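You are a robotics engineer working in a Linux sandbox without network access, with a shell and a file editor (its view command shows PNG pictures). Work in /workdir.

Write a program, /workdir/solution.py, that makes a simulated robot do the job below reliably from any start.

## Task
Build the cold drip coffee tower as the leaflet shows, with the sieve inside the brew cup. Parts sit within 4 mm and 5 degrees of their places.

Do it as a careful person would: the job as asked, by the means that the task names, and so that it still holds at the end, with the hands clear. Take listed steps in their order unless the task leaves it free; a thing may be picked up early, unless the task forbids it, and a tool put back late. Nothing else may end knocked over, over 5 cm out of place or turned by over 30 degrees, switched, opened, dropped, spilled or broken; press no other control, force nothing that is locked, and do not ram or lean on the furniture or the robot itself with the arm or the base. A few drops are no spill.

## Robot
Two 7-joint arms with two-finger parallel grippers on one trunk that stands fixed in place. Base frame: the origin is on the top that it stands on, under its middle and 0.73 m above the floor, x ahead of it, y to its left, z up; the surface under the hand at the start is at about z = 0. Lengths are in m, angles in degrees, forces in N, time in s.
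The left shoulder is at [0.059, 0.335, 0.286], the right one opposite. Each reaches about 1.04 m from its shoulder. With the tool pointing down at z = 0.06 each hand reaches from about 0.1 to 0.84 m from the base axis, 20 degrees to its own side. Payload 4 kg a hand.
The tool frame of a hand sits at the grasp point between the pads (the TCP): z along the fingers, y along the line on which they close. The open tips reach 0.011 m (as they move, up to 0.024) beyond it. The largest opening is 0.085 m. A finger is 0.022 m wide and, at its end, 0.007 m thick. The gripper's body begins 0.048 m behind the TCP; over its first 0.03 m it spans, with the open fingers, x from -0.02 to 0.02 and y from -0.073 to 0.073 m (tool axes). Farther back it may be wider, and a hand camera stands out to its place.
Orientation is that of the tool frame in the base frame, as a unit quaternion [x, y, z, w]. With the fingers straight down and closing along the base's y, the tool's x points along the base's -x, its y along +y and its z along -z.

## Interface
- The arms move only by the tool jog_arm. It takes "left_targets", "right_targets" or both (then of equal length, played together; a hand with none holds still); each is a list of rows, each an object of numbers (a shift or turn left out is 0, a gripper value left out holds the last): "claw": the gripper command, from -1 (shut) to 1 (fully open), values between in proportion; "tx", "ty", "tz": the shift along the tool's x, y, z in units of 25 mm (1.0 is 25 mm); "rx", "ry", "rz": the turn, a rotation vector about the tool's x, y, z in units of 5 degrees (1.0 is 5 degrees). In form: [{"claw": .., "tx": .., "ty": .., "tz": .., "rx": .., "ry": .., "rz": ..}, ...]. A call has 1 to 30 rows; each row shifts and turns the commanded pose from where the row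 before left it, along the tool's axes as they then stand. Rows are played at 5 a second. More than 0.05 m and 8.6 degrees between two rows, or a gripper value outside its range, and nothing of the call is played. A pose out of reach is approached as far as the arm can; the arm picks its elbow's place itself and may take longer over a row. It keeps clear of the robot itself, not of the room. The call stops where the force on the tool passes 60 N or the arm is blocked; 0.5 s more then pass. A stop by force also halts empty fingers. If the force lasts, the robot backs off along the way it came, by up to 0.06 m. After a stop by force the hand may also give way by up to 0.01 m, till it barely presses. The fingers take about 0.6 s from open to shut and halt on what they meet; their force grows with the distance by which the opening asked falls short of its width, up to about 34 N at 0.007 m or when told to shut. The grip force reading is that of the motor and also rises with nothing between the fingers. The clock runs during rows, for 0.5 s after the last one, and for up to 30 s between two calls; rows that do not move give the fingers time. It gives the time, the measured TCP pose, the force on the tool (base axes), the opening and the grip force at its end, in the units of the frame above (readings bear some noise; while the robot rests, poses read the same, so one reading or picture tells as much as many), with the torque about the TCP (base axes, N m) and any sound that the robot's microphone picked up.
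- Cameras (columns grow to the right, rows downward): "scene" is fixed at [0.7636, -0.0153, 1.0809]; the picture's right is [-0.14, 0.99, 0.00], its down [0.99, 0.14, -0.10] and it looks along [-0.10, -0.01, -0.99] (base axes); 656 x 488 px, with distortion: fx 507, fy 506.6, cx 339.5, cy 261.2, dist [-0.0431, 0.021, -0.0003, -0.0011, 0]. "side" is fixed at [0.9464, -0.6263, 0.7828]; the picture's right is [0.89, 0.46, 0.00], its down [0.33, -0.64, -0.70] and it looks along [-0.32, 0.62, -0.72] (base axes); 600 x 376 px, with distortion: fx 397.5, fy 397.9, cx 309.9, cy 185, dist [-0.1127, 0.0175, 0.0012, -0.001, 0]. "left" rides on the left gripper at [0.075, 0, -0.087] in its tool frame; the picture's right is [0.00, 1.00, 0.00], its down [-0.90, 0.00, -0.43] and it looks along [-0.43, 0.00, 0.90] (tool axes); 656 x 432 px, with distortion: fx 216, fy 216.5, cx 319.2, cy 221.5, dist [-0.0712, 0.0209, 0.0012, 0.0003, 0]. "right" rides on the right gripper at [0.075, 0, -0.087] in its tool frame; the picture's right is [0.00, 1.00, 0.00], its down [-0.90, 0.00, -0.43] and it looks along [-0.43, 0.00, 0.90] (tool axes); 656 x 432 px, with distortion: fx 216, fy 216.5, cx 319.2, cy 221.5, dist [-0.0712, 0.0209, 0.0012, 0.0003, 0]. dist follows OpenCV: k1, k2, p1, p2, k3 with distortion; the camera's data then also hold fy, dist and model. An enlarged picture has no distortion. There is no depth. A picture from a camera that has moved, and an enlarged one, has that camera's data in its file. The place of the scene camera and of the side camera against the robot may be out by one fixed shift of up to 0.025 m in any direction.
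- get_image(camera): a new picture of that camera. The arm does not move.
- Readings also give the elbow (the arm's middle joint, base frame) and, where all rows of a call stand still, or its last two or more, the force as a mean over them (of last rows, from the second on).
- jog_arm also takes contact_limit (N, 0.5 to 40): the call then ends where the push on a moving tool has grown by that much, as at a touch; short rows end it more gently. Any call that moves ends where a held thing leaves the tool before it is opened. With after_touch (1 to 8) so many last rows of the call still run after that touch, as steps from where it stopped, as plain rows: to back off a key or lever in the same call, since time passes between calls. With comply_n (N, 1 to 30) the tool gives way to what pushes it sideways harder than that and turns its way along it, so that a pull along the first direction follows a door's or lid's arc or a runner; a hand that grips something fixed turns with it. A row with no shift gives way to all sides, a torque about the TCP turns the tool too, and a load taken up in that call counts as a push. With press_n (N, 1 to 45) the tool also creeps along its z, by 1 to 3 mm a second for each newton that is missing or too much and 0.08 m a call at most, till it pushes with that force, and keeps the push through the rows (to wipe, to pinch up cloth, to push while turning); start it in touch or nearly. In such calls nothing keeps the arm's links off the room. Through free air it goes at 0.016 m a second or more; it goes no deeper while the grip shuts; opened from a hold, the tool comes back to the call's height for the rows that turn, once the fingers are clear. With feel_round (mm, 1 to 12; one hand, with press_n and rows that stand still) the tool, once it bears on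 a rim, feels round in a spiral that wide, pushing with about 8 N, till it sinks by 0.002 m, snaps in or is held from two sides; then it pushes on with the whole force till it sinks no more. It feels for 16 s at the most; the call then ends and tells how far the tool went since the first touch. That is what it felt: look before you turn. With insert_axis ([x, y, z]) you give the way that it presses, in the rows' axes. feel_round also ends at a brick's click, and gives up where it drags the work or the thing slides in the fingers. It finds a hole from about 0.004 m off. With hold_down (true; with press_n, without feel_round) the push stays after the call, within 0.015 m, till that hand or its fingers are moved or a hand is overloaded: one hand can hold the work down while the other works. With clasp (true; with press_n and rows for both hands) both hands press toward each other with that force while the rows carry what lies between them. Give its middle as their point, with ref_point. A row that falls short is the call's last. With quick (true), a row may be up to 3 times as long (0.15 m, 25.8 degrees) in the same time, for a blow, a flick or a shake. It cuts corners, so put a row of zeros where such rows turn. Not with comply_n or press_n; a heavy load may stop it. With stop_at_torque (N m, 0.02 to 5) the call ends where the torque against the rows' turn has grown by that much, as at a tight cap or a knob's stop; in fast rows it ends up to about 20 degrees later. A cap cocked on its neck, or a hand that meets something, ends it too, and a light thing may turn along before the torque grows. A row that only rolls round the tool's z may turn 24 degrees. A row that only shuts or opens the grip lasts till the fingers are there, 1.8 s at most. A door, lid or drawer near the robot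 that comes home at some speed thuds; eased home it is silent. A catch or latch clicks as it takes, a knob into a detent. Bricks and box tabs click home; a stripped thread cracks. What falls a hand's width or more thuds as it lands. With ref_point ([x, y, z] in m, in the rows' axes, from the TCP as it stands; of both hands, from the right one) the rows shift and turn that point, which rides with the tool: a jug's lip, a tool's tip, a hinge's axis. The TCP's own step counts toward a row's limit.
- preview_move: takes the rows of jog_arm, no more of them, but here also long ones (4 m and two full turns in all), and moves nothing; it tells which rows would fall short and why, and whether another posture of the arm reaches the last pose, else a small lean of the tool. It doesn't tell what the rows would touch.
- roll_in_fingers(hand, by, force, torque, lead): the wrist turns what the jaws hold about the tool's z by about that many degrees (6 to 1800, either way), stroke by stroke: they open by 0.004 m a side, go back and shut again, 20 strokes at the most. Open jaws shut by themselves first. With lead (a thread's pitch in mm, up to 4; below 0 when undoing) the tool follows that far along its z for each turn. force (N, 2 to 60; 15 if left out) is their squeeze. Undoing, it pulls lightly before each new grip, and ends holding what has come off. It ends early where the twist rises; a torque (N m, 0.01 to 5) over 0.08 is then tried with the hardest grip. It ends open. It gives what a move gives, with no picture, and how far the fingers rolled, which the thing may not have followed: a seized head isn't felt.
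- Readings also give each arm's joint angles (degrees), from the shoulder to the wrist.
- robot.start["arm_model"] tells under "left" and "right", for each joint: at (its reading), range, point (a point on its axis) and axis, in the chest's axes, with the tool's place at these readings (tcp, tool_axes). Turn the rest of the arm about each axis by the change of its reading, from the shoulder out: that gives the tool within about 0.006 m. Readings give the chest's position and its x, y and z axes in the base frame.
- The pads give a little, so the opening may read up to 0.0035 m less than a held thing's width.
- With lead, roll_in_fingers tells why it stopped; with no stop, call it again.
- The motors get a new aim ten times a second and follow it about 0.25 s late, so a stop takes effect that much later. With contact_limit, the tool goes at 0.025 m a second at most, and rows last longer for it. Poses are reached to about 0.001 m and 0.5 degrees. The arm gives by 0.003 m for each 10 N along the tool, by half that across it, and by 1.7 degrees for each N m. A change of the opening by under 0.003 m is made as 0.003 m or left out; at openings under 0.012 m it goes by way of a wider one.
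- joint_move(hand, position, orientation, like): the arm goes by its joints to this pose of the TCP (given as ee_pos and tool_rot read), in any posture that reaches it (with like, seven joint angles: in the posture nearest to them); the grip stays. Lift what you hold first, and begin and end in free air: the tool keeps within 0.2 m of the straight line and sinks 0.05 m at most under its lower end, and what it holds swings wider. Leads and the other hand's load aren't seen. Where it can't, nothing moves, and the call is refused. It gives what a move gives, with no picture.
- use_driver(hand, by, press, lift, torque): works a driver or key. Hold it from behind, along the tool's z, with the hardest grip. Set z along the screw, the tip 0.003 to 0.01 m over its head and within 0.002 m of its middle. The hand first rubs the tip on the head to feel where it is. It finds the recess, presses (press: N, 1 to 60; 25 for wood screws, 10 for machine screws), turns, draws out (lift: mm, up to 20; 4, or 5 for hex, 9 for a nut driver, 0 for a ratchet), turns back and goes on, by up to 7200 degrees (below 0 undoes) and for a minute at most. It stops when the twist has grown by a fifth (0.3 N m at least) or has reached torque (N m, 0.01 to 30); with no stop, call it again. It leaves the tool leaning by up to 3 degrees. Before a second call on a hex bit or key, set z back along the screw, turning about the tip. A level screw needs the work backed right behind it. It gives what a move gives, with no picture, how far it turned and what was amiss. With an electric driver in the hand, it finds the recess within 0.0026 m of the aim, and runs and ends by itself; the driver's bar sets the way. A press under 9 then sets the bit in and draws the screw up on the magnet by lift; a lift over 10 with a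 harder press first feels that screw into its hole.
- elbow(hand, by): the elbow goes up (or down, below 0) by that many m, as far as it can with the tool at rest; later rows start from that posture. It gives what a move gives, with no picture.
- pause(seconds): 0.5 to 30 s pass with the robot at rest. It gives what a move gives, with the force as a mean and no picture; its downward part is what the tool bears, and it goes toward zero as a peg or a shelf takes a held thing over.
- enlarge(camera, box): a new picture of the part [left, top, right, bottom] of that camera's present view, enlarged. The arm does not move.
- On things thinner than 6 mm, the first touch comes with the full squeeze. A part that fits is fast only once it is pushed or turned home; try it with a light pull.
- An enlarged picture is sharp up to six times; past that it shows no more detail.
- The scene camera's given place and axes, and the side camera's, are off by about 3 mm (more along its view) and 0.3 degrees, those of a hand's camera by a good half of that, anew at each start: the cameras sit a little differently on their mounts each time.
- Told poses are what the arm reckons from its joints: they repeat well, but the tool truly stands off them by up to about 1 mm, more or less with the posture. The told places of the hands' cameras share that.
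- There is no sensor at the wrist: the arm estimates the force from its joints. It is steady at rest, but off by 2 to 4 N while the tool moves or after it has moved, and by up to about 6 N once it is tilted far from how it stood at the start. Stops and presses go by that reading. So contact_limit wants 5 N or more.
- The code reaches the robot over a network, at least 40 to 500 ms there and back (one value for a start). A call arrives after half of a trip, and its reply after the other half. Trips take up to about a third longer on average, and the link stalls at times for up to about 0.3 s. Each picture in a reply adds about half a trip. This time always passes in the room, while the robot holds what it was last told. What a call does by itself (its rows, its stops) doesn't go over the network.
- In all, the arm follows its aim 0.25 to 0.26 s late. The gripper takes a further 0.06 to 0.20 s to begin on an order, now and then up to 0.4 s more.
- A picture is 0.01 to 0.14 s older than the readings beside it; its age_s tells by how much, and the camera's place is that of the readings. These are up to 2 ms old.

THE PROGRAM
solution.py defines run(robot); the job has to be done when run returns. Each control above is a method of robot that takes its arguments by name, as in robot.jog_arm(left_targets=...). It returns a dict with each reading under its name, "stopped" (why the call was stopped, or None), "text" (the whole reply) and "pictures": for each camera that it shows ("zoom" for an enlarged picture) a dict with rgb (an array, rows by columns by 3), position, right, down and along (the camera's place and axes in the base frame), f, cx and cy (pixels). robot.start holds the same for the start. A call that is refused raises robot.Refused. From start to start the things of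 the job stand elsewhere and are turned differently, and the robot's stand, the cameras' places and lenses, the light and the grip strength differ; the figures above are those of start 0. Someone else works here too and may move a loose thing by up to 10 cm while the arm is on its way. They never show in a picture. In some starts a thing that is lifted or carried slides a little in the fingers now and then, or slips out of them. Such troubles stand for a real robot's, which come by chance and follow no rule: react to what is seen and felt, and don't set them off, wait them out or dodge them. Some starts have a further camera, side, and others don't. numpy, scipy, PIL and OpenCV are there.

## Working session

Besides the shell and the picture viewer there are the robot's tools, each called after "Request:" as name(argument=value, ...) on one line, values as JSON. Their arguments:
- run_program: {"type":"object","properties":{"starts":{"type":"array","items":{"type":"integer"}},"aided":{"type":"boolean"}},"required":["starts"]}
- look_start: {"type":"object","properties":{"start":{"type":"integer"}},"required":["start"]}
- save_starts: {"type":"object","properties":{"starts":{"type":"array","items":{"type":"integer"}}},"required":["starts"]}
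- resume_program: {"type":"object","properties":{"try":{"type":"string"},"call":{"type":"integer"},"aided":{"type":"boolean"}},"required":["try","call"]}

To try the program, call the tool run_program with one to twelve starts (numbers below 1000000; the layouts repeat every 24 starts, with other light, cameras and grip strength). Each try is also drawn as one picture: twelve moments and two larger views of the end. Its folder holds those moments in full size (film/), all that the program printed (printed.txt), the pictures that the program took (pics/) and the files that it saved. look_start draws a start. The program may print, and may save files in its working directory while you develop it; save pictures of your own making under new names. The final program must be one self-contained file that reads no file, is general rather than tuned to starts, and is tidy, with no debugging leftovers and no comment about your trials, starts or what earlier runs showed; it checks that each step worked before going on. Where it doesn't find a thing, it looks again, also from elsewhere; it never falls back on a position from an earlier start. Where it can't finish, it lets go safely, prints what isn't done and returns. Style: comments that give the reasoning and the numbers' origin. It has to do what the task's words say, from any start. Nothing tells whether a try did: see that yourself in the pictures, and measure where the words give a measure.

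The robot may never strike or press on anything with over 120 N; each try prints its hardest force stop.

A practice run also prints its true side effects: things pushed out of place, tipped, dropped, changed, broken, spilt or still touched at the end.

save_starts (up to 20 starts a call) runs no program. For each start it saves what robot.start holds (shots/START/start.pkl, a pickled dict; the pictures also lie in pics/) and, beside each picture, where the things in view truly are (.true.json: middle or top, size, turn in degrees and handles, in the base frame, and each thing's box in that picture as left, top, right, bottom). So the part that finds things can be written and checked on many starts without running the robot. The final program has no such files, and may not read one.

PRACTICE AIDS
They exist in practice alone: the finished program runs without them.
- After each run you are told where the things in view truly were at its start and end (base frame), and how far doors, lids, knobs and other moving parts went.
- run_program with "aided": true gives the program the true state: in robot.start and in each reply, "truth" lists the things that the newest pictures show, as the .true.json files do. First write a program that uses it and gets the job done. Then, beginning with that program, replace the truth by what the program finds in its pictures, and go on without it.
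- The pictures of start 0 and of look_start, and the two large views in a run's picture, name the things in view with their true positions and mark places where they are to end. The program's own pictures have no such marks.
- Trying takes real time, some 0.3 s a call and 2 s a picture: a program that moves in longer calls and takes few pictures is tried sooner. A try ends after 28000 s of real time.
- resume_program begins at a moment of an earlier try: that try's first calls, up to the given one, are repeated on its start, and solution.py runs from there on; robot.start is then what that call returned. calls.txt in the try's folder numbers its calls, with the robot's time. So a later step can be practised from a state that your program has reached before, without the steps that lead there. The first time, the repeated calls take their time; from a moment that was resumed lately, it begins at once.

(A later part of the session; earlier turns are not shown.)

```bash
cd /workdir && cat src/a_head.py src/b_shapes.py
```

```text
"""Builds the cold drip coffee tower."""
import functools
import itertools

import cv2
import numpy as np
from scipy.spatial.transform import Rotation

MM = 0.001
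DEG = np.pi / 180
UP = np.array([0.0, 0.0, 1.0])
HANDS = ("left", "right")


class Trouble(Exception):
    """A step did not work."""


# ---------------------------------------------------------------- geometry

def norm(v):
    return np.linalg.norm(v, axis=-1)


def dot(a, b):
    return np.sum(a * b, -1)


def unit(v):
    v = np.asarray(v, float)
    return v / np.maximum(norm(v), 1e-12)[..., None]


def turn(vector):
    """The matrix of a rotation vector (radians)."""
    return Rotation.from_rotvec(vector).as_matrix()


def turn_between(a, b):
    """The rotation vector, in the axes of a, that takes orientation a to b."""
    return Rotation.from_matrix(np.swapaxes(a, -1, -2) @ b).as_rotvec()


def angle(a, b):
    return np.arccos(np.clip(dot(unit(a), unit(b)), -1, 1))


def swing(a, b):
    """The shortest rotation vector that takes direction a to b."""
    return unit(np.cross(a, b)) * angle(a, b)


def frame_on(axis, hint=(1.0, 0.0, 0.0)):
    """A frame with its z along axis and its x as near to hint as it can be."""
    z = unit(axis)
    x = np.asarray(hint, float) - z * (z @ hint)
    x = unit(x if norm(x) > 1e-3 else np.cross(z, (0.3, 0.9, 0.1)))
    return np.stack([x, np.cross(z, x), z], 1)


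def around(count, start=0.0):
    """So many unit vectors evenly round the z axis."""
    t = start + np.arange(count) * 2 * np.pi / count
    return np.stack([np.cos(t), np.sin(t), 0 * t], 1)


class Pose:
    """A place p and an orientation R, or a whole stack of them; a * b is b as seen from a's parent."""

    def __init__(self, p, R=np.eye(3)):
        p, R = np.array(p, float), np.array(R, float)
        stack = np.broadcast_shapes(p.shape[:-1], R.shape[:-2])
        self.p, self.R = np.broadcast_to(p, stack + (3,)), np.broadcast_to(R, stack + (3, 3))

    def __mul__(self, other):
        return Pose(self.p + np.einsum("...ij,...j->...i", self.R, other.p), self.R @ other.R)

    def __getitem__(self, index):
        return Pose(self.p[index], self.R[index])

    @property
    def axis(self):
        return self.R[..., 2]

    def inverse(self):
        return Pose(-self.R.T @ self.p, self.R.T)

    def at(self, local):
        return np.asarray(local) @ np.swapaxes(self.R, -1, -2) + (self.p if self.p.ndim == 1 else self.p[:, None])

    def local(self, points):
        return (np.asarray(points) - self.p) @ self.R

    def shifted(self, by):
        return Pose(self.p + by, self.R)

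    def raised_to(self, z):
        return self.shifted(UP * (z - self.p[2]))

    def twisted(self, twist, about):
        """Turned about that point by the rotation vector twist[3:], then shifted by twist[:3]."""
        R = turn(twist[3:])
        return Pose(about + R @ (self.p - about) + twist[:3], R @ self.R)


def spins(count):
    """So many turns evenly round the z axis."""
    return Pose(np.zeros(3), turn(np.outer(np.arange(count) * 2 * np.pi / count, UP)))


# ---------------------------------------------------------------- the parts

class Shape:
    """A turned part. All figures are given in mm, with z = 0 at the part's lower end.

    outline: its (r, z) section, counter-clockwise.
    paint:   (colour, r, z) of spots on the outline that tell it from other round things.
    grips:   (width, z0, z1) of the stretches that the pads may hold.
    faint:   corners of the outline that show no edge to be trusted.
    opaque:  the sections that block the view, where part of it is glass.
    holes:   radius of the three post holes on the pitch circle.
    """
    CELL, BORDER = 0.5 * MM, 50 * MM

    def __init__(self, name, outline, paint=(), grips=(), faint=(), opaque=None, holes=None):
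        self.name = name
        self.outline = np.array(outline, float) * MM
        self.paint = [(colour, r * MM, z * MM) for colour, r, z in paint]
        self.grips = np.array(grips, float).reshape(-1, 3) * MM
        self.corners = [corner for corner, raw in zip(self.outline, outline) if raw[0] > 0 and raw not in faint]
        self.holes = holes and holes * MM
        self.turns = 3 if holes else 24  # how many ways round its axis it may be taken or set
        self.radius, self.height = self.outline.max(0)
        self.bound = np.hypot(self.radius, self.height / 2)
        self.stands = max(r for r, z in self.outline if z == 0) > 0.08 * self.height  # safely, on the bare mat
        self.sides = list(zip(self.outline, np.roll(self.outline, -1, 0)))
        self.walls = MM * np.array([(a, b) for section in opaque or [outline]
                                    for a, b in zip(section, section[1:] + section[:1]) if a[0] or b[0]], float)
        section = np.zeros((int((self.height + 2 * self.BORDER) / self.CELL),
                            int((self.radius + self.BORDER) / self.CELL)), np.uint8)
        cv2.fillPoly(section, [np.round((self.outline + (0, self.BORDER)) / self.CELL).astype(np.int32)], 1)
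        self.gaps = self.CELL * (cv2.distanceTransform(1 - section, cv2.DIST_L2, 5)
                                 - cv2.distanceTransform(section, cv2.DIST_L2, 5))
        self.skin = np.concatenate([r * around(max(6, int(2 * np.pi * r / (8 * MM)))) + UP * z for a, b in self.sides
                                    for r, z in np.linspace(a, b, 1 + int(norm(b - a) / (8 * MM)), endpoint=False)])

    def gap(self, points):
        """The distance of points (part frame) from the part: below 0 inside, and not told beyond BORDER."""
        rows = np.clip((points[..., 2] + self.BORDER) / self.CELL + 0.5, 0, self.gaps.shape[0] - 1)
        columns = np.minimum(np.hypot(points[..., 0], points[..., 1]) / self.CELL + 0.5, self.gaps.shape[1] - 1)
        return self.gaps[rows.astype(int), columns.astype(int)]

    def blocks(self, points, eye):
        """Which points (part frame) the part hides from the eye."""
        hidden = np.zeros(len(points), bool)
        way = unit(eye - points)
        near = norm(np.cross(UP * self.height / 2 - points, way)) < self.bound
        p, d = points[near].T[..., None], way[near].T[..., None]
        # Each wall lies on the cone dz * r = level + dr * z, which a ray meets at the roots of a quadratic.
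        (r0, z0), (dr, dz) = self.walls[:, 0].T, (self.walls[:, 1] - self.walls[:, 0]).T
        level = dz * r0 + dr * (p[2] - z0)
        a = dz ** 2 * (d[0] ** 2 + d[1] ** 2) - (dr * d[2]) ** 2 + 1e-30
        b = dz ** 2 * (p[0] * d[0] + p[1] * d[1]) - dr * d[2] * level
        c = dz ** 2 * (p[0] ** 2 + p[1] ** 2) - level ** 2
        for sign in (-1, 1):
            t = (sign * np.sqrt(np.maximum(b * b - a * c, 0)) - b) / a
            q = p + t * d
            r, z = np.hypot(q[0], q[1]) - r0, q[2] - z0
            along, across = (r * dr + z * dz) / (dr ** 2 + dz ** 2), (r * dz - z * dr) / np.hypot(dr, dz)
            hidden[near] |= ((t > 0.3 * MM) & (along > 0) & (along < 1) & (np.abs(across) < 0.005 * MM)).any(1)
        return hidden

    def edges(self, eye, spacing):
        """Points and tangents (part frame) along the creases and side outlines, as they lie for that eye."""
        points, tangents = [], []
        circles = [(r, UP * z) for r, z in self.corners]
        if self.holes:
            faces = [z for r, z in self.outline if r == self.radius]
            face = max(faces) if eye[2] > 0 else min(faces)
            circles += [(self.holes, PITCH * way + UP * face) for way in around(3)]
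        for r, centre in circles:
            ways = around(int(np.clip(2 * np.pi * r / spacing, 8, 100)))
            points.append(centre + r * ways)
            tangents.append(np.cross(UP, ways))
        distance, bearing = np.hypot(eye[0], eye[1]), np.arctan2(eye[1], eye[0])
        for (r0, z0), (r1, z1) in self.sides:
            if z1 - z0 < 2 * MM:
                continue
            # The outline lies where the wall's normal is square to the line of sight.
            cosine = (r0 + (r1 - r0) / (z1 - z0) * (eye[2] - z0)) / max(distance, 1e-6)
            if abs(cosine) >= 1:
                continue
            for side in (-1, 1):
                way = around(1, bearing + side * np.arccos(cosine))[0]
                a, b = r0 * way + UP * z0, r1 * way + UP * z1
                count = int(np.clip(norm(np.cross(b - a, unit(eye - a))) / spacing, 1, 40))
                points.append(a + (b - a) * ((np.arange(count) + 0.5) / count)[:, None])
                tangents.append(np.tile(unit(b - a), (count, 1)))
        return np.concatenate(points), np.concatenate(tangents)

    def resting(self, middle, axis, level):
        """The pose with the middle over that point and the lowest corner on that level."""
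        pose = Pose(np.asarray(middle) - unit(axis) * self.height / 2, frame_on(axis))
        lowest = np.min(self.outline[:, 1] * pose.axis[2] - self.outline[:, 0] * np.hypot(*pose.axis[:2]))
        return pose.shifted(UP * (level - lowest - pose.p[2]))


# The sizes were measured on enlarged pictures of the parts.
PITCH = 60 * MM  # radius of the circle on which the three posts stand
BASE = Shape("base", [(0, 0), (80, 0), (80, 20), (37.2, 20), (37.2, 25), (34.4, 25), (31.4, 22), (31.4, 20), (0, 20)],
             [("dark", 50, 20), ("dark", 72, 20), ("dark", 15, 20)], faint=[(80, 0), (31.4, 22)], holes=6.4)
CARAFE = Shape("carafe", [(0, 0), (27.5, 0), (30, 3), (30, 50.5), (23, 66.5), (23, 82), (19, 82), (19, 66.5), (0, 66.5)],
               [("black", 21, 82)], [(46, 66.5, 82), (60, 3, 50.5)], faint=[(27.5, 0), (30, 3)],
               opaque=[[(19, 66.5), (23, 66.5), (23, 82), (19, 82)]])
LONG_POST = Shape("long post", [(0, 0), (4, 0), (6, 3), (6, 14), (11, 14), (11, 130), (4.9, 130), (4.9, 146),
                                (2.7, 152), (0, 152)],
                  [("light", 11, 40), ("light", 11, 75), ("light", 11, 110), ("light", 9, 130)], [(22, 14, 130)],
                  faint=[(6, 3), (4.9, 146)])
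# The flat pad in a ring's hole bears on its two edges, which makes the rim 2.3 mm wider to hold.
RING = Shape("ring", [(26.8, 0), (78, 0), (78, 9), (26.8, 9)], [("dark", 36, 9), ("dark", 72, 9)], [(53.5, 0, 9)],
             holes=5.6)
CUP = Shape("cup", [(0, 0), (24.3, 0), (26, 2), (26, 32), (32, 32), (32, 36), (26, 36), (26, 60), (24, 60), (23, 59),
                    (23, 4.5), (0, 4.5)],
            [("grey", 29, 36), ("grey", 25, 60), ("grey", 12, 4.5)], [(52, 36, 60)], faint=[(24.3, 0), (23, 59)])
SIEVE = Shape("sieve", [(0, 0), (21.3, 0), (22, 0.8), (22, 3.6), (20, 4), (3, 4), (3, 31.5), (7, 31.5), (7, 42), (6, 44),
                        (0, 44)],
              [("grey", 19, 4), ("grey", 12, 4), ("brass", 3, 44)], [(14, 31.5, 43)], faint=[(21.3, 0), (7, 42)])
DISH = Shape("dish", [(0, 0), (22.5, 0), (22.5, 7), (27, 7), (27, 22), (25, 22), (23, 20), (23, 11.6), (0, 11.6)],
             [("grey", 26, 22), ("grey", 4, 11.6), ("grey", 21, 11.6)], [(54, 7, 22)], faint=[(22.5, 0), (23, 20)])
SHORT_POST = Shape("short post", [(0, 15), (5.2, 15), (5.2, 2), (6.7, 0), (11, 0), (11, 85), (4.5, 85), (4.5, 94),
                                  (2.5, 99), (0, 99)],
                   [("dark", 11, 20), ("dark", 11, 45), ("dark", 11, 70), ("dark", 9, 85)], [(22, 0, 85)],
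                   faint=[(5.2, 15), (5.2, 2), (4.5, 94)])
RESERVOIR = Shape("reservoir", [(0, 0), (3, 0), (5, 5), (5, 16), (24, 16), (26, 20), (26, 29), (30, 29), (30, 104),
                                (27, 104), (27, 33), (0, 33)],
                  [("blue", 30, 40), ("blue", 30, 60), ("blue", 30, 80), ("blue", 14, 33)], [(60, 33, 104)],
                  faint=[(5, 5), (26, 20), (27, 33)],
                  opaque=[[(0, 0), (3, 0), (5, 5), (5, 16), (24, 16), (26, 20), (26, 29), (30, 29), (30, 33), (0, 33)]])
LID = Shape("lid", [(3.5, 0), (24.7, 0), (26.5, 2.5), (26.5, 7), (30, 7), (30, 19), (5.6, 19), (3.5, 16.5)],
            [("light", 11, 19), ("light", 24, 19), ("light", 11, 0), ("light", 21, 0)], [(60, 7, 19)], faint=[(26.5, 2.5)])
ROD = Shape("rod", [(0, 0), (1, 0), (3, 6), (3, 81), (7.8, 81), (7.8, 96), (6.8, 97), (0, 97)],
            [("brass", 4, 97), ("light", 7.8, 89)], [(16, 81, 97)], faint=[(1, 0), (3, 6)])
STAND = Shape("stand", [(17, 0), (30, 0), (30, 17), (17, 17)], [("light", 24, 17)])
# What the parts are laid out on counts only as something to keep off, so these sizes are rounded up.
RACK = Shape("rack", [(0, 0), (32, 0), (32, 14.5), (0, 14.5)])
PEG = Shape("peg", [(0, 0), (6, 0), (6, 14), (0, 14)])
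BLOCK = Shape("block", [(0, 0), (22, 0), (22, 30), (0, 30)])
BARS = Shape("bars", [(31, 0), (73, 0), (73, 9), (31, 9)])


class Thing:
    """A shape at a pose."""

    def __init__(self, shape, pose):
        self.shape, self.pose = shape, pose

    @property
    def middle(self):
        return self.pose.at(UP * self.shape.height / 2)

    @property
    def skin(self):
        return self.pose.at(self.shape.skin)

    def box(self, margin):
        """The low and high corners of a box round the thing."""
        axis = self.pose.axis
        half = np.abs(axis) * self.shape.height / 2 + np.sqrt(np.maximum(1 - axis ** 2, 0)) * self.shape.radius + margin
        return self.middle - half, self.middle + half

    def surroundings(self, margin):
        """The thing's outside, pushed out by the margin."""
        skin = self.skin
        return skin + margin * unit(skin - self.middle)

    @property
    def upright(self):
        return angle(self.pose.axis, UP) < 8 * DEG

    def matches(self, other):
        """Whether the other is the same shape at much the same pose."""
        return (other.shape is self.shape and norm(self.middle - other.middle) < 12 * MM
                and angle(self.pose.axis, other.pose.axis) < 25 * DEG)

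    def gap(self, points):
        return self.shape.gap(self.pose.local(points))

    def blocks(self, points, eye):
        return self.shape.blocks(self.pose.local(points), self.pose.local(eye))

    def twisted(self, twist, about):
        return Thing(self.shape, self.pose.twisted(twist, about))
```

```bash
cd /workdir && cat src/g_job.py
```

```text
# ---------------------------------------------------------------- the job

# The leaflet's steps: the part, which earlier part of the tower bears it (0 is the base), and the figures of its Place.
# The fingers are too thick to open inside the cup, so the sieve is let go 15 mm over the cup's floor.
STEPS = [(CARAFE, 0, (0, 0, 20), 5),
         *[(LONG_POST, 0, PITCH / MM * way + (0, 0, 6), 14) for way in around(3)],
         (RING, 0, (0, 0, 136), 22),
         (CUP, 5, (0, 0, -23), 32),
         (SIEVE, 6, (0, 0, 4.5), 55.5, 15),
         (DISH, 6, (0, 0, 53), 7),
         *[(SHORT_POST, post, (0, 0, 139), 13) for post in (2, 3, 4)],
         (RING, 0, (0, 0, 230), 14),
         (RESERVOIR, 12, (0, 0, -20), 29),
         (LID, 13, (0, 0, 97), 7),
         (ROD, 14, (0, 0, -62), 81)]
TRIES = 8  # for each step


class Job:
    def __init__(self, robot):
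        readings = dict(robot.start)
        self.setbacks = (Trouble, robot.Refused)
        self.arms = [Arm(robot, name, readings) for name in HANDS]
        self.scene = Camera(robot, "scene")
        self.table = Table()
        self.plan = Planner(self.table, self.arms)
        self.mat = None  # low and high corner
        self.origin = None  # where the part in hand was taken from
        self.failures = 0  # at the present step

    # ---- moving

    def go(self, arm, goal, within=6 * MM):
        *stops, goal = self.plan.route(arm, goal)
        stride = 28 * MM if arm.load else 45 * MM
        for stop in stops:
            if min(norm(stop.p - arm.pose.p) + 0.1 * norm(turn_between(stop.R, arm.pose.R)), norm(stop.p - goal.p)) > 3 * MM:
                arm.move(stop, stride, max(within, 6 * MM))
        arm.move(goal, stride, within)

    @staticmethod
    def parking(arm):
        """High beside the arm's own end of the mat, where it hides nothing from the scene camera."""
        return Pose((0.42, arm.side * 0.52, 0.34), turn(UP * arm.side * 150 * DEG) @ DOWN)

    def park(self, arm):
        goal = self.parking(arm)
        if arm.load:
            goal = Pose(goal.p, arm.pose.R)
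        if norm(arm.pose.p - goal.p) > 30 * MM:
            self.go(arm, goal, 25 * MM)

    # ---- finding things

    def places(self, margin):
        return tiles(self.mat[0] - (margin, margin, 0), self.mat[1] + (margin, margin, 0))

    def scene_views(self, margin):
        """Enlarged pictures along the mat, which overlap by more than a ring's width."""
        low, high = self.mat
        reach = (high[0] - low[0]) / 2 + margin + 70 * MM
        middles = np.linspace(low[1] + 0.1 - margin, high[1] - 0.1 + margin, 2 + int((high[1] - low[1]) / 0.3))
        return [self.scene.look(camera_pose(self.scene.lens), ((low[0] + high[0]) / 2, y, low[2]) + reach * around(12),
                                [arm.hand for arm in self.arms]) for y in middles]

    def measure_mat(self, view):
        self.scene.mat, points = find_mat(view)
        self.mat = np.percentile(points, (0.5, 99.5), axis=0)

    def learn_hand(self, arm, base):
        """Looks at the base with the hand turned four ways, which parts the camera's error from the base's place."""
        # Nothing as laid out stands higher than 0.17 m.
        over = Pose(base.pose.p * (1, 1, 0) + UP * 0.22, DOWN)
        turns = over * spins(24)
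        views = []
        for roll, pitch in ((-135, 0), (-45, 12), (45, 0), (135, -12)):
            tool = turns[np.argmin(np.abs(arm.posture(turns)[3] + arm.side * roll * DEG))]
            if not views:
                arm.move(tool.raised_to(0.3))
            arm.move(tool.twisted(np.r_[0, 0, 0, tool.R[:, 1] * pitch * DEG], base.middle))
            if not views:
                wide = arm.look(base.surroundings(70 * MM))
                arm.camera.mat = find_mat(wide)[0]
                base, _ = locate([wide], base, (), spans((45, 45, 0)), leeway(base, (2, 2, 2), 0, 3), True)
            views.append(arm.look(base.surroundings(10 * MM)))
        base = Thing(BASE, Pose(base.pose.p, frame_on(UP, base.pose.R[:, 0])).raised_to(MAT))
        base = calibrate(views, base, leeway(base, (5, 5, 2), 0, 3))
        arm.move(arm.pose.raised_to(0.3))
        arm.move(self.parking(arm), within=25 * MM)
        if min(agreement([view], [base], ()) for view in views) < LIKELY:
            raise Trouble("the base is not where it was seen")
        return base

    def get_ready(self):
        """Finds the base, ties the three cameras together on it, and finds the parts."""
        for arm in self.arms:
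            arm.move(arm.pose.raised_to(max(arm.pose.p[2], 0.34)), within=25 * MM)
            arm.move(self.parking(arm), within=25 * MM)
        for camera in (self.scene, *(arm.camera for arm in self.arms)):
            camera.offset, camera.error = np.zeros(3), np.zeros(6)
        whole = self.scene.look(camera_pose(self.scene.lens))
        self.measure_mat(whole)
        views = self.scene_views(0)
        seen, value = self.table.find(BASE, views, self.places(0))
        if value < LIKELY:
            raise Trouble("the base is not in sight")
        left = self.learn_hand(self.arms[0], Thing(BASE, seen.pose.raised_to(MAT)))
        right = self.learn_hand(self.arms[1], left)
        if norm(left.pose.p - right.pose.p) > 8 * MM:
            raise Trouble("the base has been moved")
        base = Thing(BASE, Pose((left.pose.p + right.pose.p) / 2, frame_on(UP, left.pose.R[:, 0] + right.pose.R[:, 0])))
        for camera, own in ((self.arms[0].camera, left), (self.arms[1].camera, right), (self.scene, seen)):
            camera.offset = base.pose.p - own.pose.p
        self.table.begin(base)
        self.measure_mat(whole)
        self.table.gather(views, self.places(0))
        self.table.note_fixtures(views, self.places(0))
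        self.table.gather(views, self.places(0), FALLEN)
        self.table.first_view, self.table.first_parts = whole, [Thing(part.shape, part.pose) for part in self.table.loose]

    def survey(self):
        """Checks every loose part from above, and looks for any that is missing: from above, then with the hands."""
        table = self.table
        for arm in self.arms:
            self.park(arm)
        margin = 0.1
        views = self.scene_views(margin)
        for thing in table.confirm(views, [thing for thing in table.loose if all(arm.load is not thing for arm in self.arms)]):
            table.lose(thing)
        view = best_view(views, table.tower[0].middle)
        if agreement([view], table.tower, table.loose) < LIKELY:
            moved = spun([view], search([view], table.tower, (), spans((110, 110, 0))), ())
            if agreement([view], moved, table.loose) > LIKELY:
                table.move_tower(moved, True)
        # Should the first look itself have erred, the part is where nothing has changed; so every fourth search is a free one.
        table.changes = None
        if table.missing() and self.failures % 4:
            table.note_changes(self.scene.look(camera_pose(self.scene.lens)))
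        table.gather(views, self.places(margin))
        table.gather(views, self.places(margin), FALLEN)
        low, high = self.mat
        for y in np.linspace(low[1] + 0.05, high[1] - 0.05, 5):
            arm = self.arms[int(y < 0)]
            if not table.missing() or arm.load:
                continue
            centre = np.array([(low[0] + high[0]) / 2, y, table.level])
            self.park(self.plan.other(arm))
            self.go(arm, self.plan.vantage(arm, centre, centre + 0.42 * UP + 0.12 * around(8), np.zeros(8)), 25 * MM)
            view = arm.look(centre + 0.3 * around(12))
            table.gather([view], [place for place in self.places(margin) if abs(place[1] - y) < 0.16], FALLEN)

    # ---- taking

    def inspect(self, arm, thing, tool):
        """Measures the thing from two sides, ending over it, and checks that its neighbours are where they were."""
        table = self.table
        hover = tool.shifted(-tool.axis * HOVER)
        asides = hover.shifted(70 * MM * around(8) + 20 * MM * UP)
        eyes = (asides * arm.mount).p
        parallax = angle(eyes - thing.middle, (hover * arm.mount).p - thing.middle)
        hidden = [1 - in_sight(thing.skin, eye, [Hand(pose, arm.opening), *table.things(thing)]).mean()
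                  for eye, pose in zip(eyes, asides)]
        costs = (np.maximum(arm.strain(asides) - 0.5, 0) * 2 + hidden - parallax
                 + np.maximum(1 - table.clearance(asides.at(arm.skin)) / (25 * MM), 0) * 2)
        self.go(arm, asides[np.argmin(costs)])
        views = [arm.look(thing.surroundings(20 * MM))]
        self.go(arm, hover)
        views.append(arm.look(thing.surroundings(20 * MM)))
        others = table.things(thing)
        if thing.upright:
            coarse, fine = leeway(thing, (12, 12, 10), 0, 4), leeway(thing, (2, 2, 2), 1, 2)
        else:
            coarse, fine = leeway(thing, (12, 12, 15), 18, 6), leeway(thing, (2, 2, 2), 4, 2)
        found, _ = locate(views, thing, others, coarse, fine)
        if not thing.upright:
            found, _ = locate(views, found, others, leeway(found, (2, 2, 2), 4, 2), fine)
        if min(likeness([view], found, others) for view in views) < LIKELY:
            table.mirages.append(thing)
            raise Lost(thing, "is not where it was seen")
        thing.pose = found.pose
        near = [other for other in table.loose if other is not thing and norm(other.middle - thing.middle) < 0.19]
        if near and self.failures < 3:
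            for other in table.confirm([arm.look(np.concatenate([other.surroundings(15 * MM) for other in near]))], near):
                raise Lost(other, "has been moved")

    def look_closer(self, thing):
        arm = self.arms[int(thing.middle[1] < 0)]
        self.park(self.plan.other(arm))
        eyes = thing.middle + np.concatenate([height * UP + 0.06 * around(8) for height in (0.24, 0.32, 0.4)])
        hover = self.plan.vantage(arm, thing.middle, eyes, 5 * eyes[:, 2])
        self.inspect(arm, thing, hover.shifted(hover.axis * HOVER))

    def take(self, choice, place):
        """Grips the chosen part and lifts it clear. The choice is made anew where a closer look speaks against it."""
        for _ in range(3):
            arm, thing, grasp, spin = choice
            self.park(self.plan.other(arm))
            arm.grip(grasp.width + 2 * grasp.slack)
            planned = (thing.pose * spin * grasp.pose)[0]
            self.inspect(arm, thing, planned)
            tool = (thing.pose * spin * grasp.pose)[0]
            if angle(tool.axis, planned.axis) < 8 * DEG and self.plan.taking(arm, thing, grasp, spin)[1] is not None:
                break
            choice = self.plan.choose([thing], place)
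            if choice is None:
                raise Trouble(f"there is no way to take the {thing.shape.name}")
        else:
            raise Trouble(f"the {thing.shape.name} looks different each time")
        back = tool.shifted(-tool.axis * HOVER)
        if norm(back.p - arm.pose.p) > 5 * MM:
            arm.move(back)
        arm.move(tool.shifted(-tool.axis * 50 * MM), 15 * MM, 0.8 * MM)
        view = arm.look(thing.surroundings(10 * MM))
        if locate([view], thing, self.table.things(thing), spans((2, 2, 0)), spans((1, 1, 1)), count=1)[1] < LIKELY:
            arm.move(back, 15 * MM)
            raise Lost(thing, "has just been moved")
        if arm.feel(tool, 4.5 * MM) > 3 * MM:
            arm.move(back, 15 * MM)
            raise Trouble(f"the hand met something on its way to the {thing.shape.name}")
        arm.move(tool, within=1 * MM)
        arm.grip(0)
        if abs(arm.opening - grasp.width) > 4.5 * MM:
            arm.grip(grasp.width + 2 * grasp.slack)
            arm.move(back, 15 * MM)
            self.table.mirages.append(thing)
            raise Lost(thing, "was not between the fingers")
        self.origin = arm.pinched(thing).pose
        arm.load, arm.in_hand, arm.held_width = thing, arm.pose.inverse() * self.origin, arm.opening
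        arm.move(arm.pose.shifted(UP * 35 * MM), 7 * MM)
        return arm

    # ---- setting down

    def register(self, views):
        """Lines the views up on the tower, so that a part is measured against it and not against the arms.

        What the views agree on is taken to be a move of the tower itself, which is returned.
        """
        tower, others = self.table.tower, self.table.things(*self.table.tower)
        about, fits = tower[0].middle, []
        for start in (tower, search(views, tower, others, spans((5, 5, 0)))):
            twist = refine(views, start, others, leeway(tower[0], (1, 1, 1), 0, 0.3)) * (1, 1, 0, 0, 0, 1)
            fits.append([thing.twisted(twist, start[0].middle) for thing in start])
        found = max(fits, key=lambda fit: agreement(views, fit, others) + 0.04 * (fit is fits[0]))
        for view in views:
            view.shift = -refine([view], found, others, spans((0.7, 0.7, 1)))[:3]
        if agreement(views, found, others) < LIKELY:
            raise Trouble("the tower is not where it was seen")
        moved = found[0].middle - about
        self.table.move_tower(found, norm(moved) > 3.5 * MM or all(thing.shape is not RING for thing in tower))
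        return moved

    def sight(self, arm, thing, place, shift, lean):
        """Measures the part with both hands' cameras; it may be so far out (mm, degrees). Tells whether it was seen."""
        table = self.table
        anchors = table.tower if place.support in table.tower else []
        near = np.concatenate([thing.surroundings(shift * MM)] + [anchor.skin for anchor in anchors])
        near = near[(norm(near - place.pose.p - UP * place.entry) < 0.09) | (np.arange(len(near)) < len(thing.skin))]
        views = [one.look(near, [self.plan.other(one).hand]) for one in (arm, self.plan.other(arm))]
        moved = self.register(views) if anchors else 0
        if arm.load:
            # Between the pads a part can slide and swing, but hardly move across them. A ring's rim has more play.
            guess, ring = arm.pinched(thing), lean / 3 if thing.shape.holes else 0
            coarse = spans((shift, 2, shift), (ring, lean, ring), arm.pose.R)
            fine = spans((1.5, 1, 1.5), (2, 2, 2) if ring else (0.7, 2, 0.7), arm.pose.R)
        else:
            guess = Thing(thing.shape, thing.pose.shifted(moved))
            coarse, fine = leeway(guess, (shift, shift, shift), lean), leeway(guess, (1.5, 1.5, 1.5), 2, 2)
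        # Little shows of a part that is down in its place, and that little fits many poses nearly as well.
        trust = 0.15 if norm(thing.pose.p - place.pose.p) < place.drop + 4 * MM else 0.04
        found, value = locate(views, guess, table.things(thing), coarse, fine, trust=trust)
        if value > LIKELY:
            thing.pose = found.pose
            if arm.load:
                arm.in_hand = arm.pose.inverse() * thing.pose
        return value > LIKELY

    @staticmethod
    def seat(thing, place):
        """The thing's pose at the place, turned about its axis as little as it may be."""
        seat = place.pose
        R = turn(swing(thing.pose.axis, seat.axis)) @ thing.pose.R
        if thing.shape.holes:
            R = seat.R @ turn(UP * 120 * DEG * np.round(turn_between(seat.R, R)[2] / (120 * DEG)))
        return Pose(seat.p, R)

    def miss(self, thing, place, lift):
        """How far any point of the thing is from where it would be so high over its seat."""
        return norm(thing.skin - self.seat(thing, place).shifted(UP * lift).at(thing.shape.skin)).max()

    def aim(self, arm, place, lift):
        return self.seat(arm.load, place).shifted(UP * lift) * arm.in_hand.inverse()

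    def insert(self, arm, place, dither):
        """Lines the held part up just over its mouth and lowers it in. Tells whether it has got down to its seat."""
        thing, over = arm.load, place.entry + 6 * MM
        for _ in range(4):
            arm.move(self.aim(arm, place, over), 8 * MM, 1 * MM)
            if not self.sight(arm, thing, place, 6, 5) and not self.sight(arm, thing, place, 22, 14):
                return False
            if self.miss(thing, place, over) < 2.5 * MM:
                break
        else:
            return False
        arm.move(self.aim(arm, place, over - 2 * MM).shifted(dither), within=0.6 * MM)
        left = arm.feel(self.aim(arm, place, place.drop).shifted(dither), 2 * MM)
        if self.sight(arm, thing, place, 5, 5):
            left = max(thing.middle[2] - place.pose.p[2] - place.drop - thing.shape.height / 2,
                       self.miss(thing, place, place.drop) - 2 * MM)
        return left < 3 * MM

    def let_go(self, arm, release):
        arm.load = None
        arm.grip(arm.held_width + 2 * release)
        arm.move(arm.pose.shifted(-arm.pose.axis * 25 * MM), 6 * MM)
        arm.move(arm.pose.shifted(-arm.pose.axis * (HOVER - 25 * MM)), 20 * MM)

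    def goal(self, arm, place):
        """The tool's pose for letting go at the place. A part that cannot get there as it is held is put back."""
        thing = arm.load
        _, tool = self.plan.setting(arm, thing, arm.in_hand.inverse(), round(arm.held_width, 3), place)
        if tool is None:
            self.put_back(arm)
            raise Trouble(f"the {thing.shape.name} was held badly")
        return tool

    def put(self, arm, place):
        """Sets the held part in its place, lets go and checks that it sits there."""
        thing, watcher = arm.load, self.plan.other(arm)
        tool = self.goal(arm, place)
        self.park(watcher)
        self.go(arm, tool.shifted(UP * (place.entry - place.drop + ARRIVAL)))
        self.go(watcher, self.plan.watch_pose(arm, place), 25 * MM)
        watcher.grip(WIDEST)
        # A second and third attempt are a little to either side, in case the pictures mislead.
        for dither in (np.zeros(3), np.zeros(3), *(1.2 * MM * around(3))):
            if not self.sight(arm, thing, place, 22, 14):
                raise Trouble(f"the {thing.shape.name} is not seen in the hand")
            if self.insert(arm, place, dither):
                break
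            arm.move(arm.pose.shifted(UP * (place.pose.p[2] + place.entry + 15 * MM - thing.pose.p[2])), 6 * MM)
        else:
            raise Trouble(f"the {thing.shape.name} does not go in")
        # The play of the joints would add up from storey to storey, so a part is eased toward the base's own axis.
        off = (self.table.foot - thing.middle) * (1, 1, 0)
        if 0.6 * MM < norm(off) < 6 * MM:
            arm.move(arm.pose.shifted(unit(off) * min(norm(off), 2 * MM)))
        self.let_go(arm, place.release)
        self.check(arm, thing, place)

    def check(self, arm, thing, place):
        """Makes sure that the part sits in its place. The cup hides the sieve from all but a view from above."""
        seat = self.seat(thing, place)
        for attempt in range(3):
            thing.pose = seat
            if attempt:
                eyes = thing.middle + 0.3 * UP + 0.05 * attempt * around(8)
                self.go(arm, self.plan.vantage(arm, thing.middle, eyes, np.zeros(8)), 25 * MM)
            seen = self.sight(arm, thing, place, 4, 3) or self.sight(arm, thing, place, 12, 15)
            if seen and self.miss(thing, place, 0) < 3.5 * MM:
                # Of the measured pose only the play to the side is kept; the rest follows from what bears the part.
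                thing.pose = Pose(np.r_[thing.middle[:2], place.pose.p[2]], place.pose.R)
                return
        raise Trouble(f"the {thing.shape.name} does not sit right") if seen else Lost(thing, "is not in its place")

    def set_down(self, arm, tool):
        """Lowers the held part till it is borne, at about that pose of the tool. If that is in a hole, it feels round."""
        self.go(arm, tool.shifted(UP * 45 * MM))
        for dither in (np.zeros(3), *(3 * MM * around(6)), np.zeros(3)):
            arm.move(arm.pose.raised_to(tool.p[2] + 45 * MM), 8 * MM)
            arm.move(tool.shifted(dither + UP * 40 * MM), within=1 * MM)
            if arm.feel(tool.shifted(dither), 4 * MM) < 6 * MM:
                break
        self.let_go(arm, 4 * MM)

    def put_back(self, arm):
        self.set_down(arm, self.origin * arm.in_hand.inverse())

    # ---- the steps

    def holder(self):
        return next((arm for arm in self.arms if arm.load), None)

    def free_spot(self, thing, axis):
        """The roomiest place on the mat near the thing, within easy reach, for it to rest with its axis that way."""
        low, high = self.mat
        resting = Thing(thing.shape, thing.shape.resting(thing.middle, axis, self.table.level))
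        shifts = lattice(spans((200, 200, 0)), 20 * MM, 0)[:, :3]
        first, last = resting.box(10 * MM)
        shifts = shifts[np.all((first + shifts > low)[:, :2] & (last + shifts < high)[:, :2], 1)]
        room = self.table.clearance(shifts[:, None] + resting.skin, [thing])
        beyond = np.maximum(thing.middle[0] + shifts[:, 0] - 0.62, 0)
        best = np.argmax(np.minimum(room, 30 * MM) - 0.05 * norm(shifts) - 0.1 * beyond)
        return Place(resting.twisted(np.r_[shifts[best], 0, 0, 0], resting.middle), (0, 0, 0), 0) if room[best] > 4 * MM else None

    def lay_ready(self, thing, place):
        """Sets the thing on the mat so that it can be taken to the place: standing, or with its top toward the robot."""
        pose = thing.pose
        for axis in [UP] * int(thing.shape.stands) + list(around(8)[[4, 3, 5, 2, 6]]):
            spot = self.free_spot(thing, axis)
            if spot is None:
                continue
            thing.pose = spot.pose
            onward = self.plan.choose([thing], place)
            thing.pose = pose
            choice = onward and self.plan.choose([thing], spot)
            if choice:
                arm = self.take(choice, spot)
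                return self.set_down(arm, self.goal(arm, spot))

    def bring(self, shape, place):
        """Brings a part of that shape to the place, in two moves if no one grasp suits both ends."""
        arm = self.holder()
        if arm and (arm.load.shape is not shape or self.failures % 3 == 0):
            self.put_back(arm)
        if not self.holder():
            things = [thing for thing in self.table.loose if thing.shape is shape]
            if not things:
                raise Trouble(f"no {shape.name} is found")
            choice = self.plan.choose(things, place)
            if not choice:
                self.look_closer(things[0])
                choice = self.plan.choose(things, place)
            if not choice:
                self.lay_ready(things[0], place)
                choice = self.plan.choose(things, place)
            if not choice:
                self.table.mirages.append(things[0])
                raise Lost(things[0], "cannot be taken as it seems to lie")
            arm = self.take(choice, place)
        thing = arm.load
        self.put(arm, place)
        return thing

    def pick_up_reservoir(self):
        """A reservoir that has toppled off its stand leans on other parts or may roll into them, so it is seen to first."""
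        table = self.table
        for thing in table.loose:
            if thing.shape is RESERVOIR and (not thing.upright or any(arm.load is thing for arm in self.arms)):
                if table.stand:
                    self.bring(RESERVOIR, Place(table.stand, (0, 0, 1), 16))
                elif not self.failures:
                    self.lay_ready(thing, Place(table.tower[0], (0, 0, 210), 29))
                return self.survey()

    def next_step(self):
        shape, support, *figures = STEPS[len(self.table.tower) - 1]
        if len(self.table.tower) == 1 and self.failures < TRIES - 3:
            self.pick_up_reservoir()
        thing = self.bring(shape, Place(self.table.tower[support], *figures))
        self.table.loose.remove(thing)
        self.table.tower.append(thing)

    def build(self):
        """Goes through the steps; after any trouble it takes stock of the table and goes on from what it finds."""
        stale = False
        while len(self.table.tower) <= len(STEPS) and self.failures < TRIES:
            try:
                if not self.table.tower:
                    self.get_ready()
                    stale = bool(self.table.missing())
                if stale:
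                    self.survey()
                self.next_step()
                stale, self.failures = False, 0
            except self.setbacks as trouble:
                print(f"Trouble: {trouble}.")
                if isinstance(trouble, Lost):
                    self.table.lose(trouble.thing)
                stale, self.failures = True, self.failures + 1
            self.plan.whim = 0.7 * max(0, self.failures - 1)

    def finish(self):
        for arm in self.arms:
            try:
                if arm.load:
                    self.put_back(arm)
                if self.table.tower:
                    self.park(arm)
            except self.setbacks as trouble:
                print(f"Trouble: {trouble}.")
        undone = [step[0].name for step in STEPS[max(len(self.table.tower) - 1, 0):]]
        print("Not in place: " + ", ".join(undone) + "." if undone else "The tower is built.")


def run(robot):
    job = Job(robot)
    job.build()
    job.finish()
```

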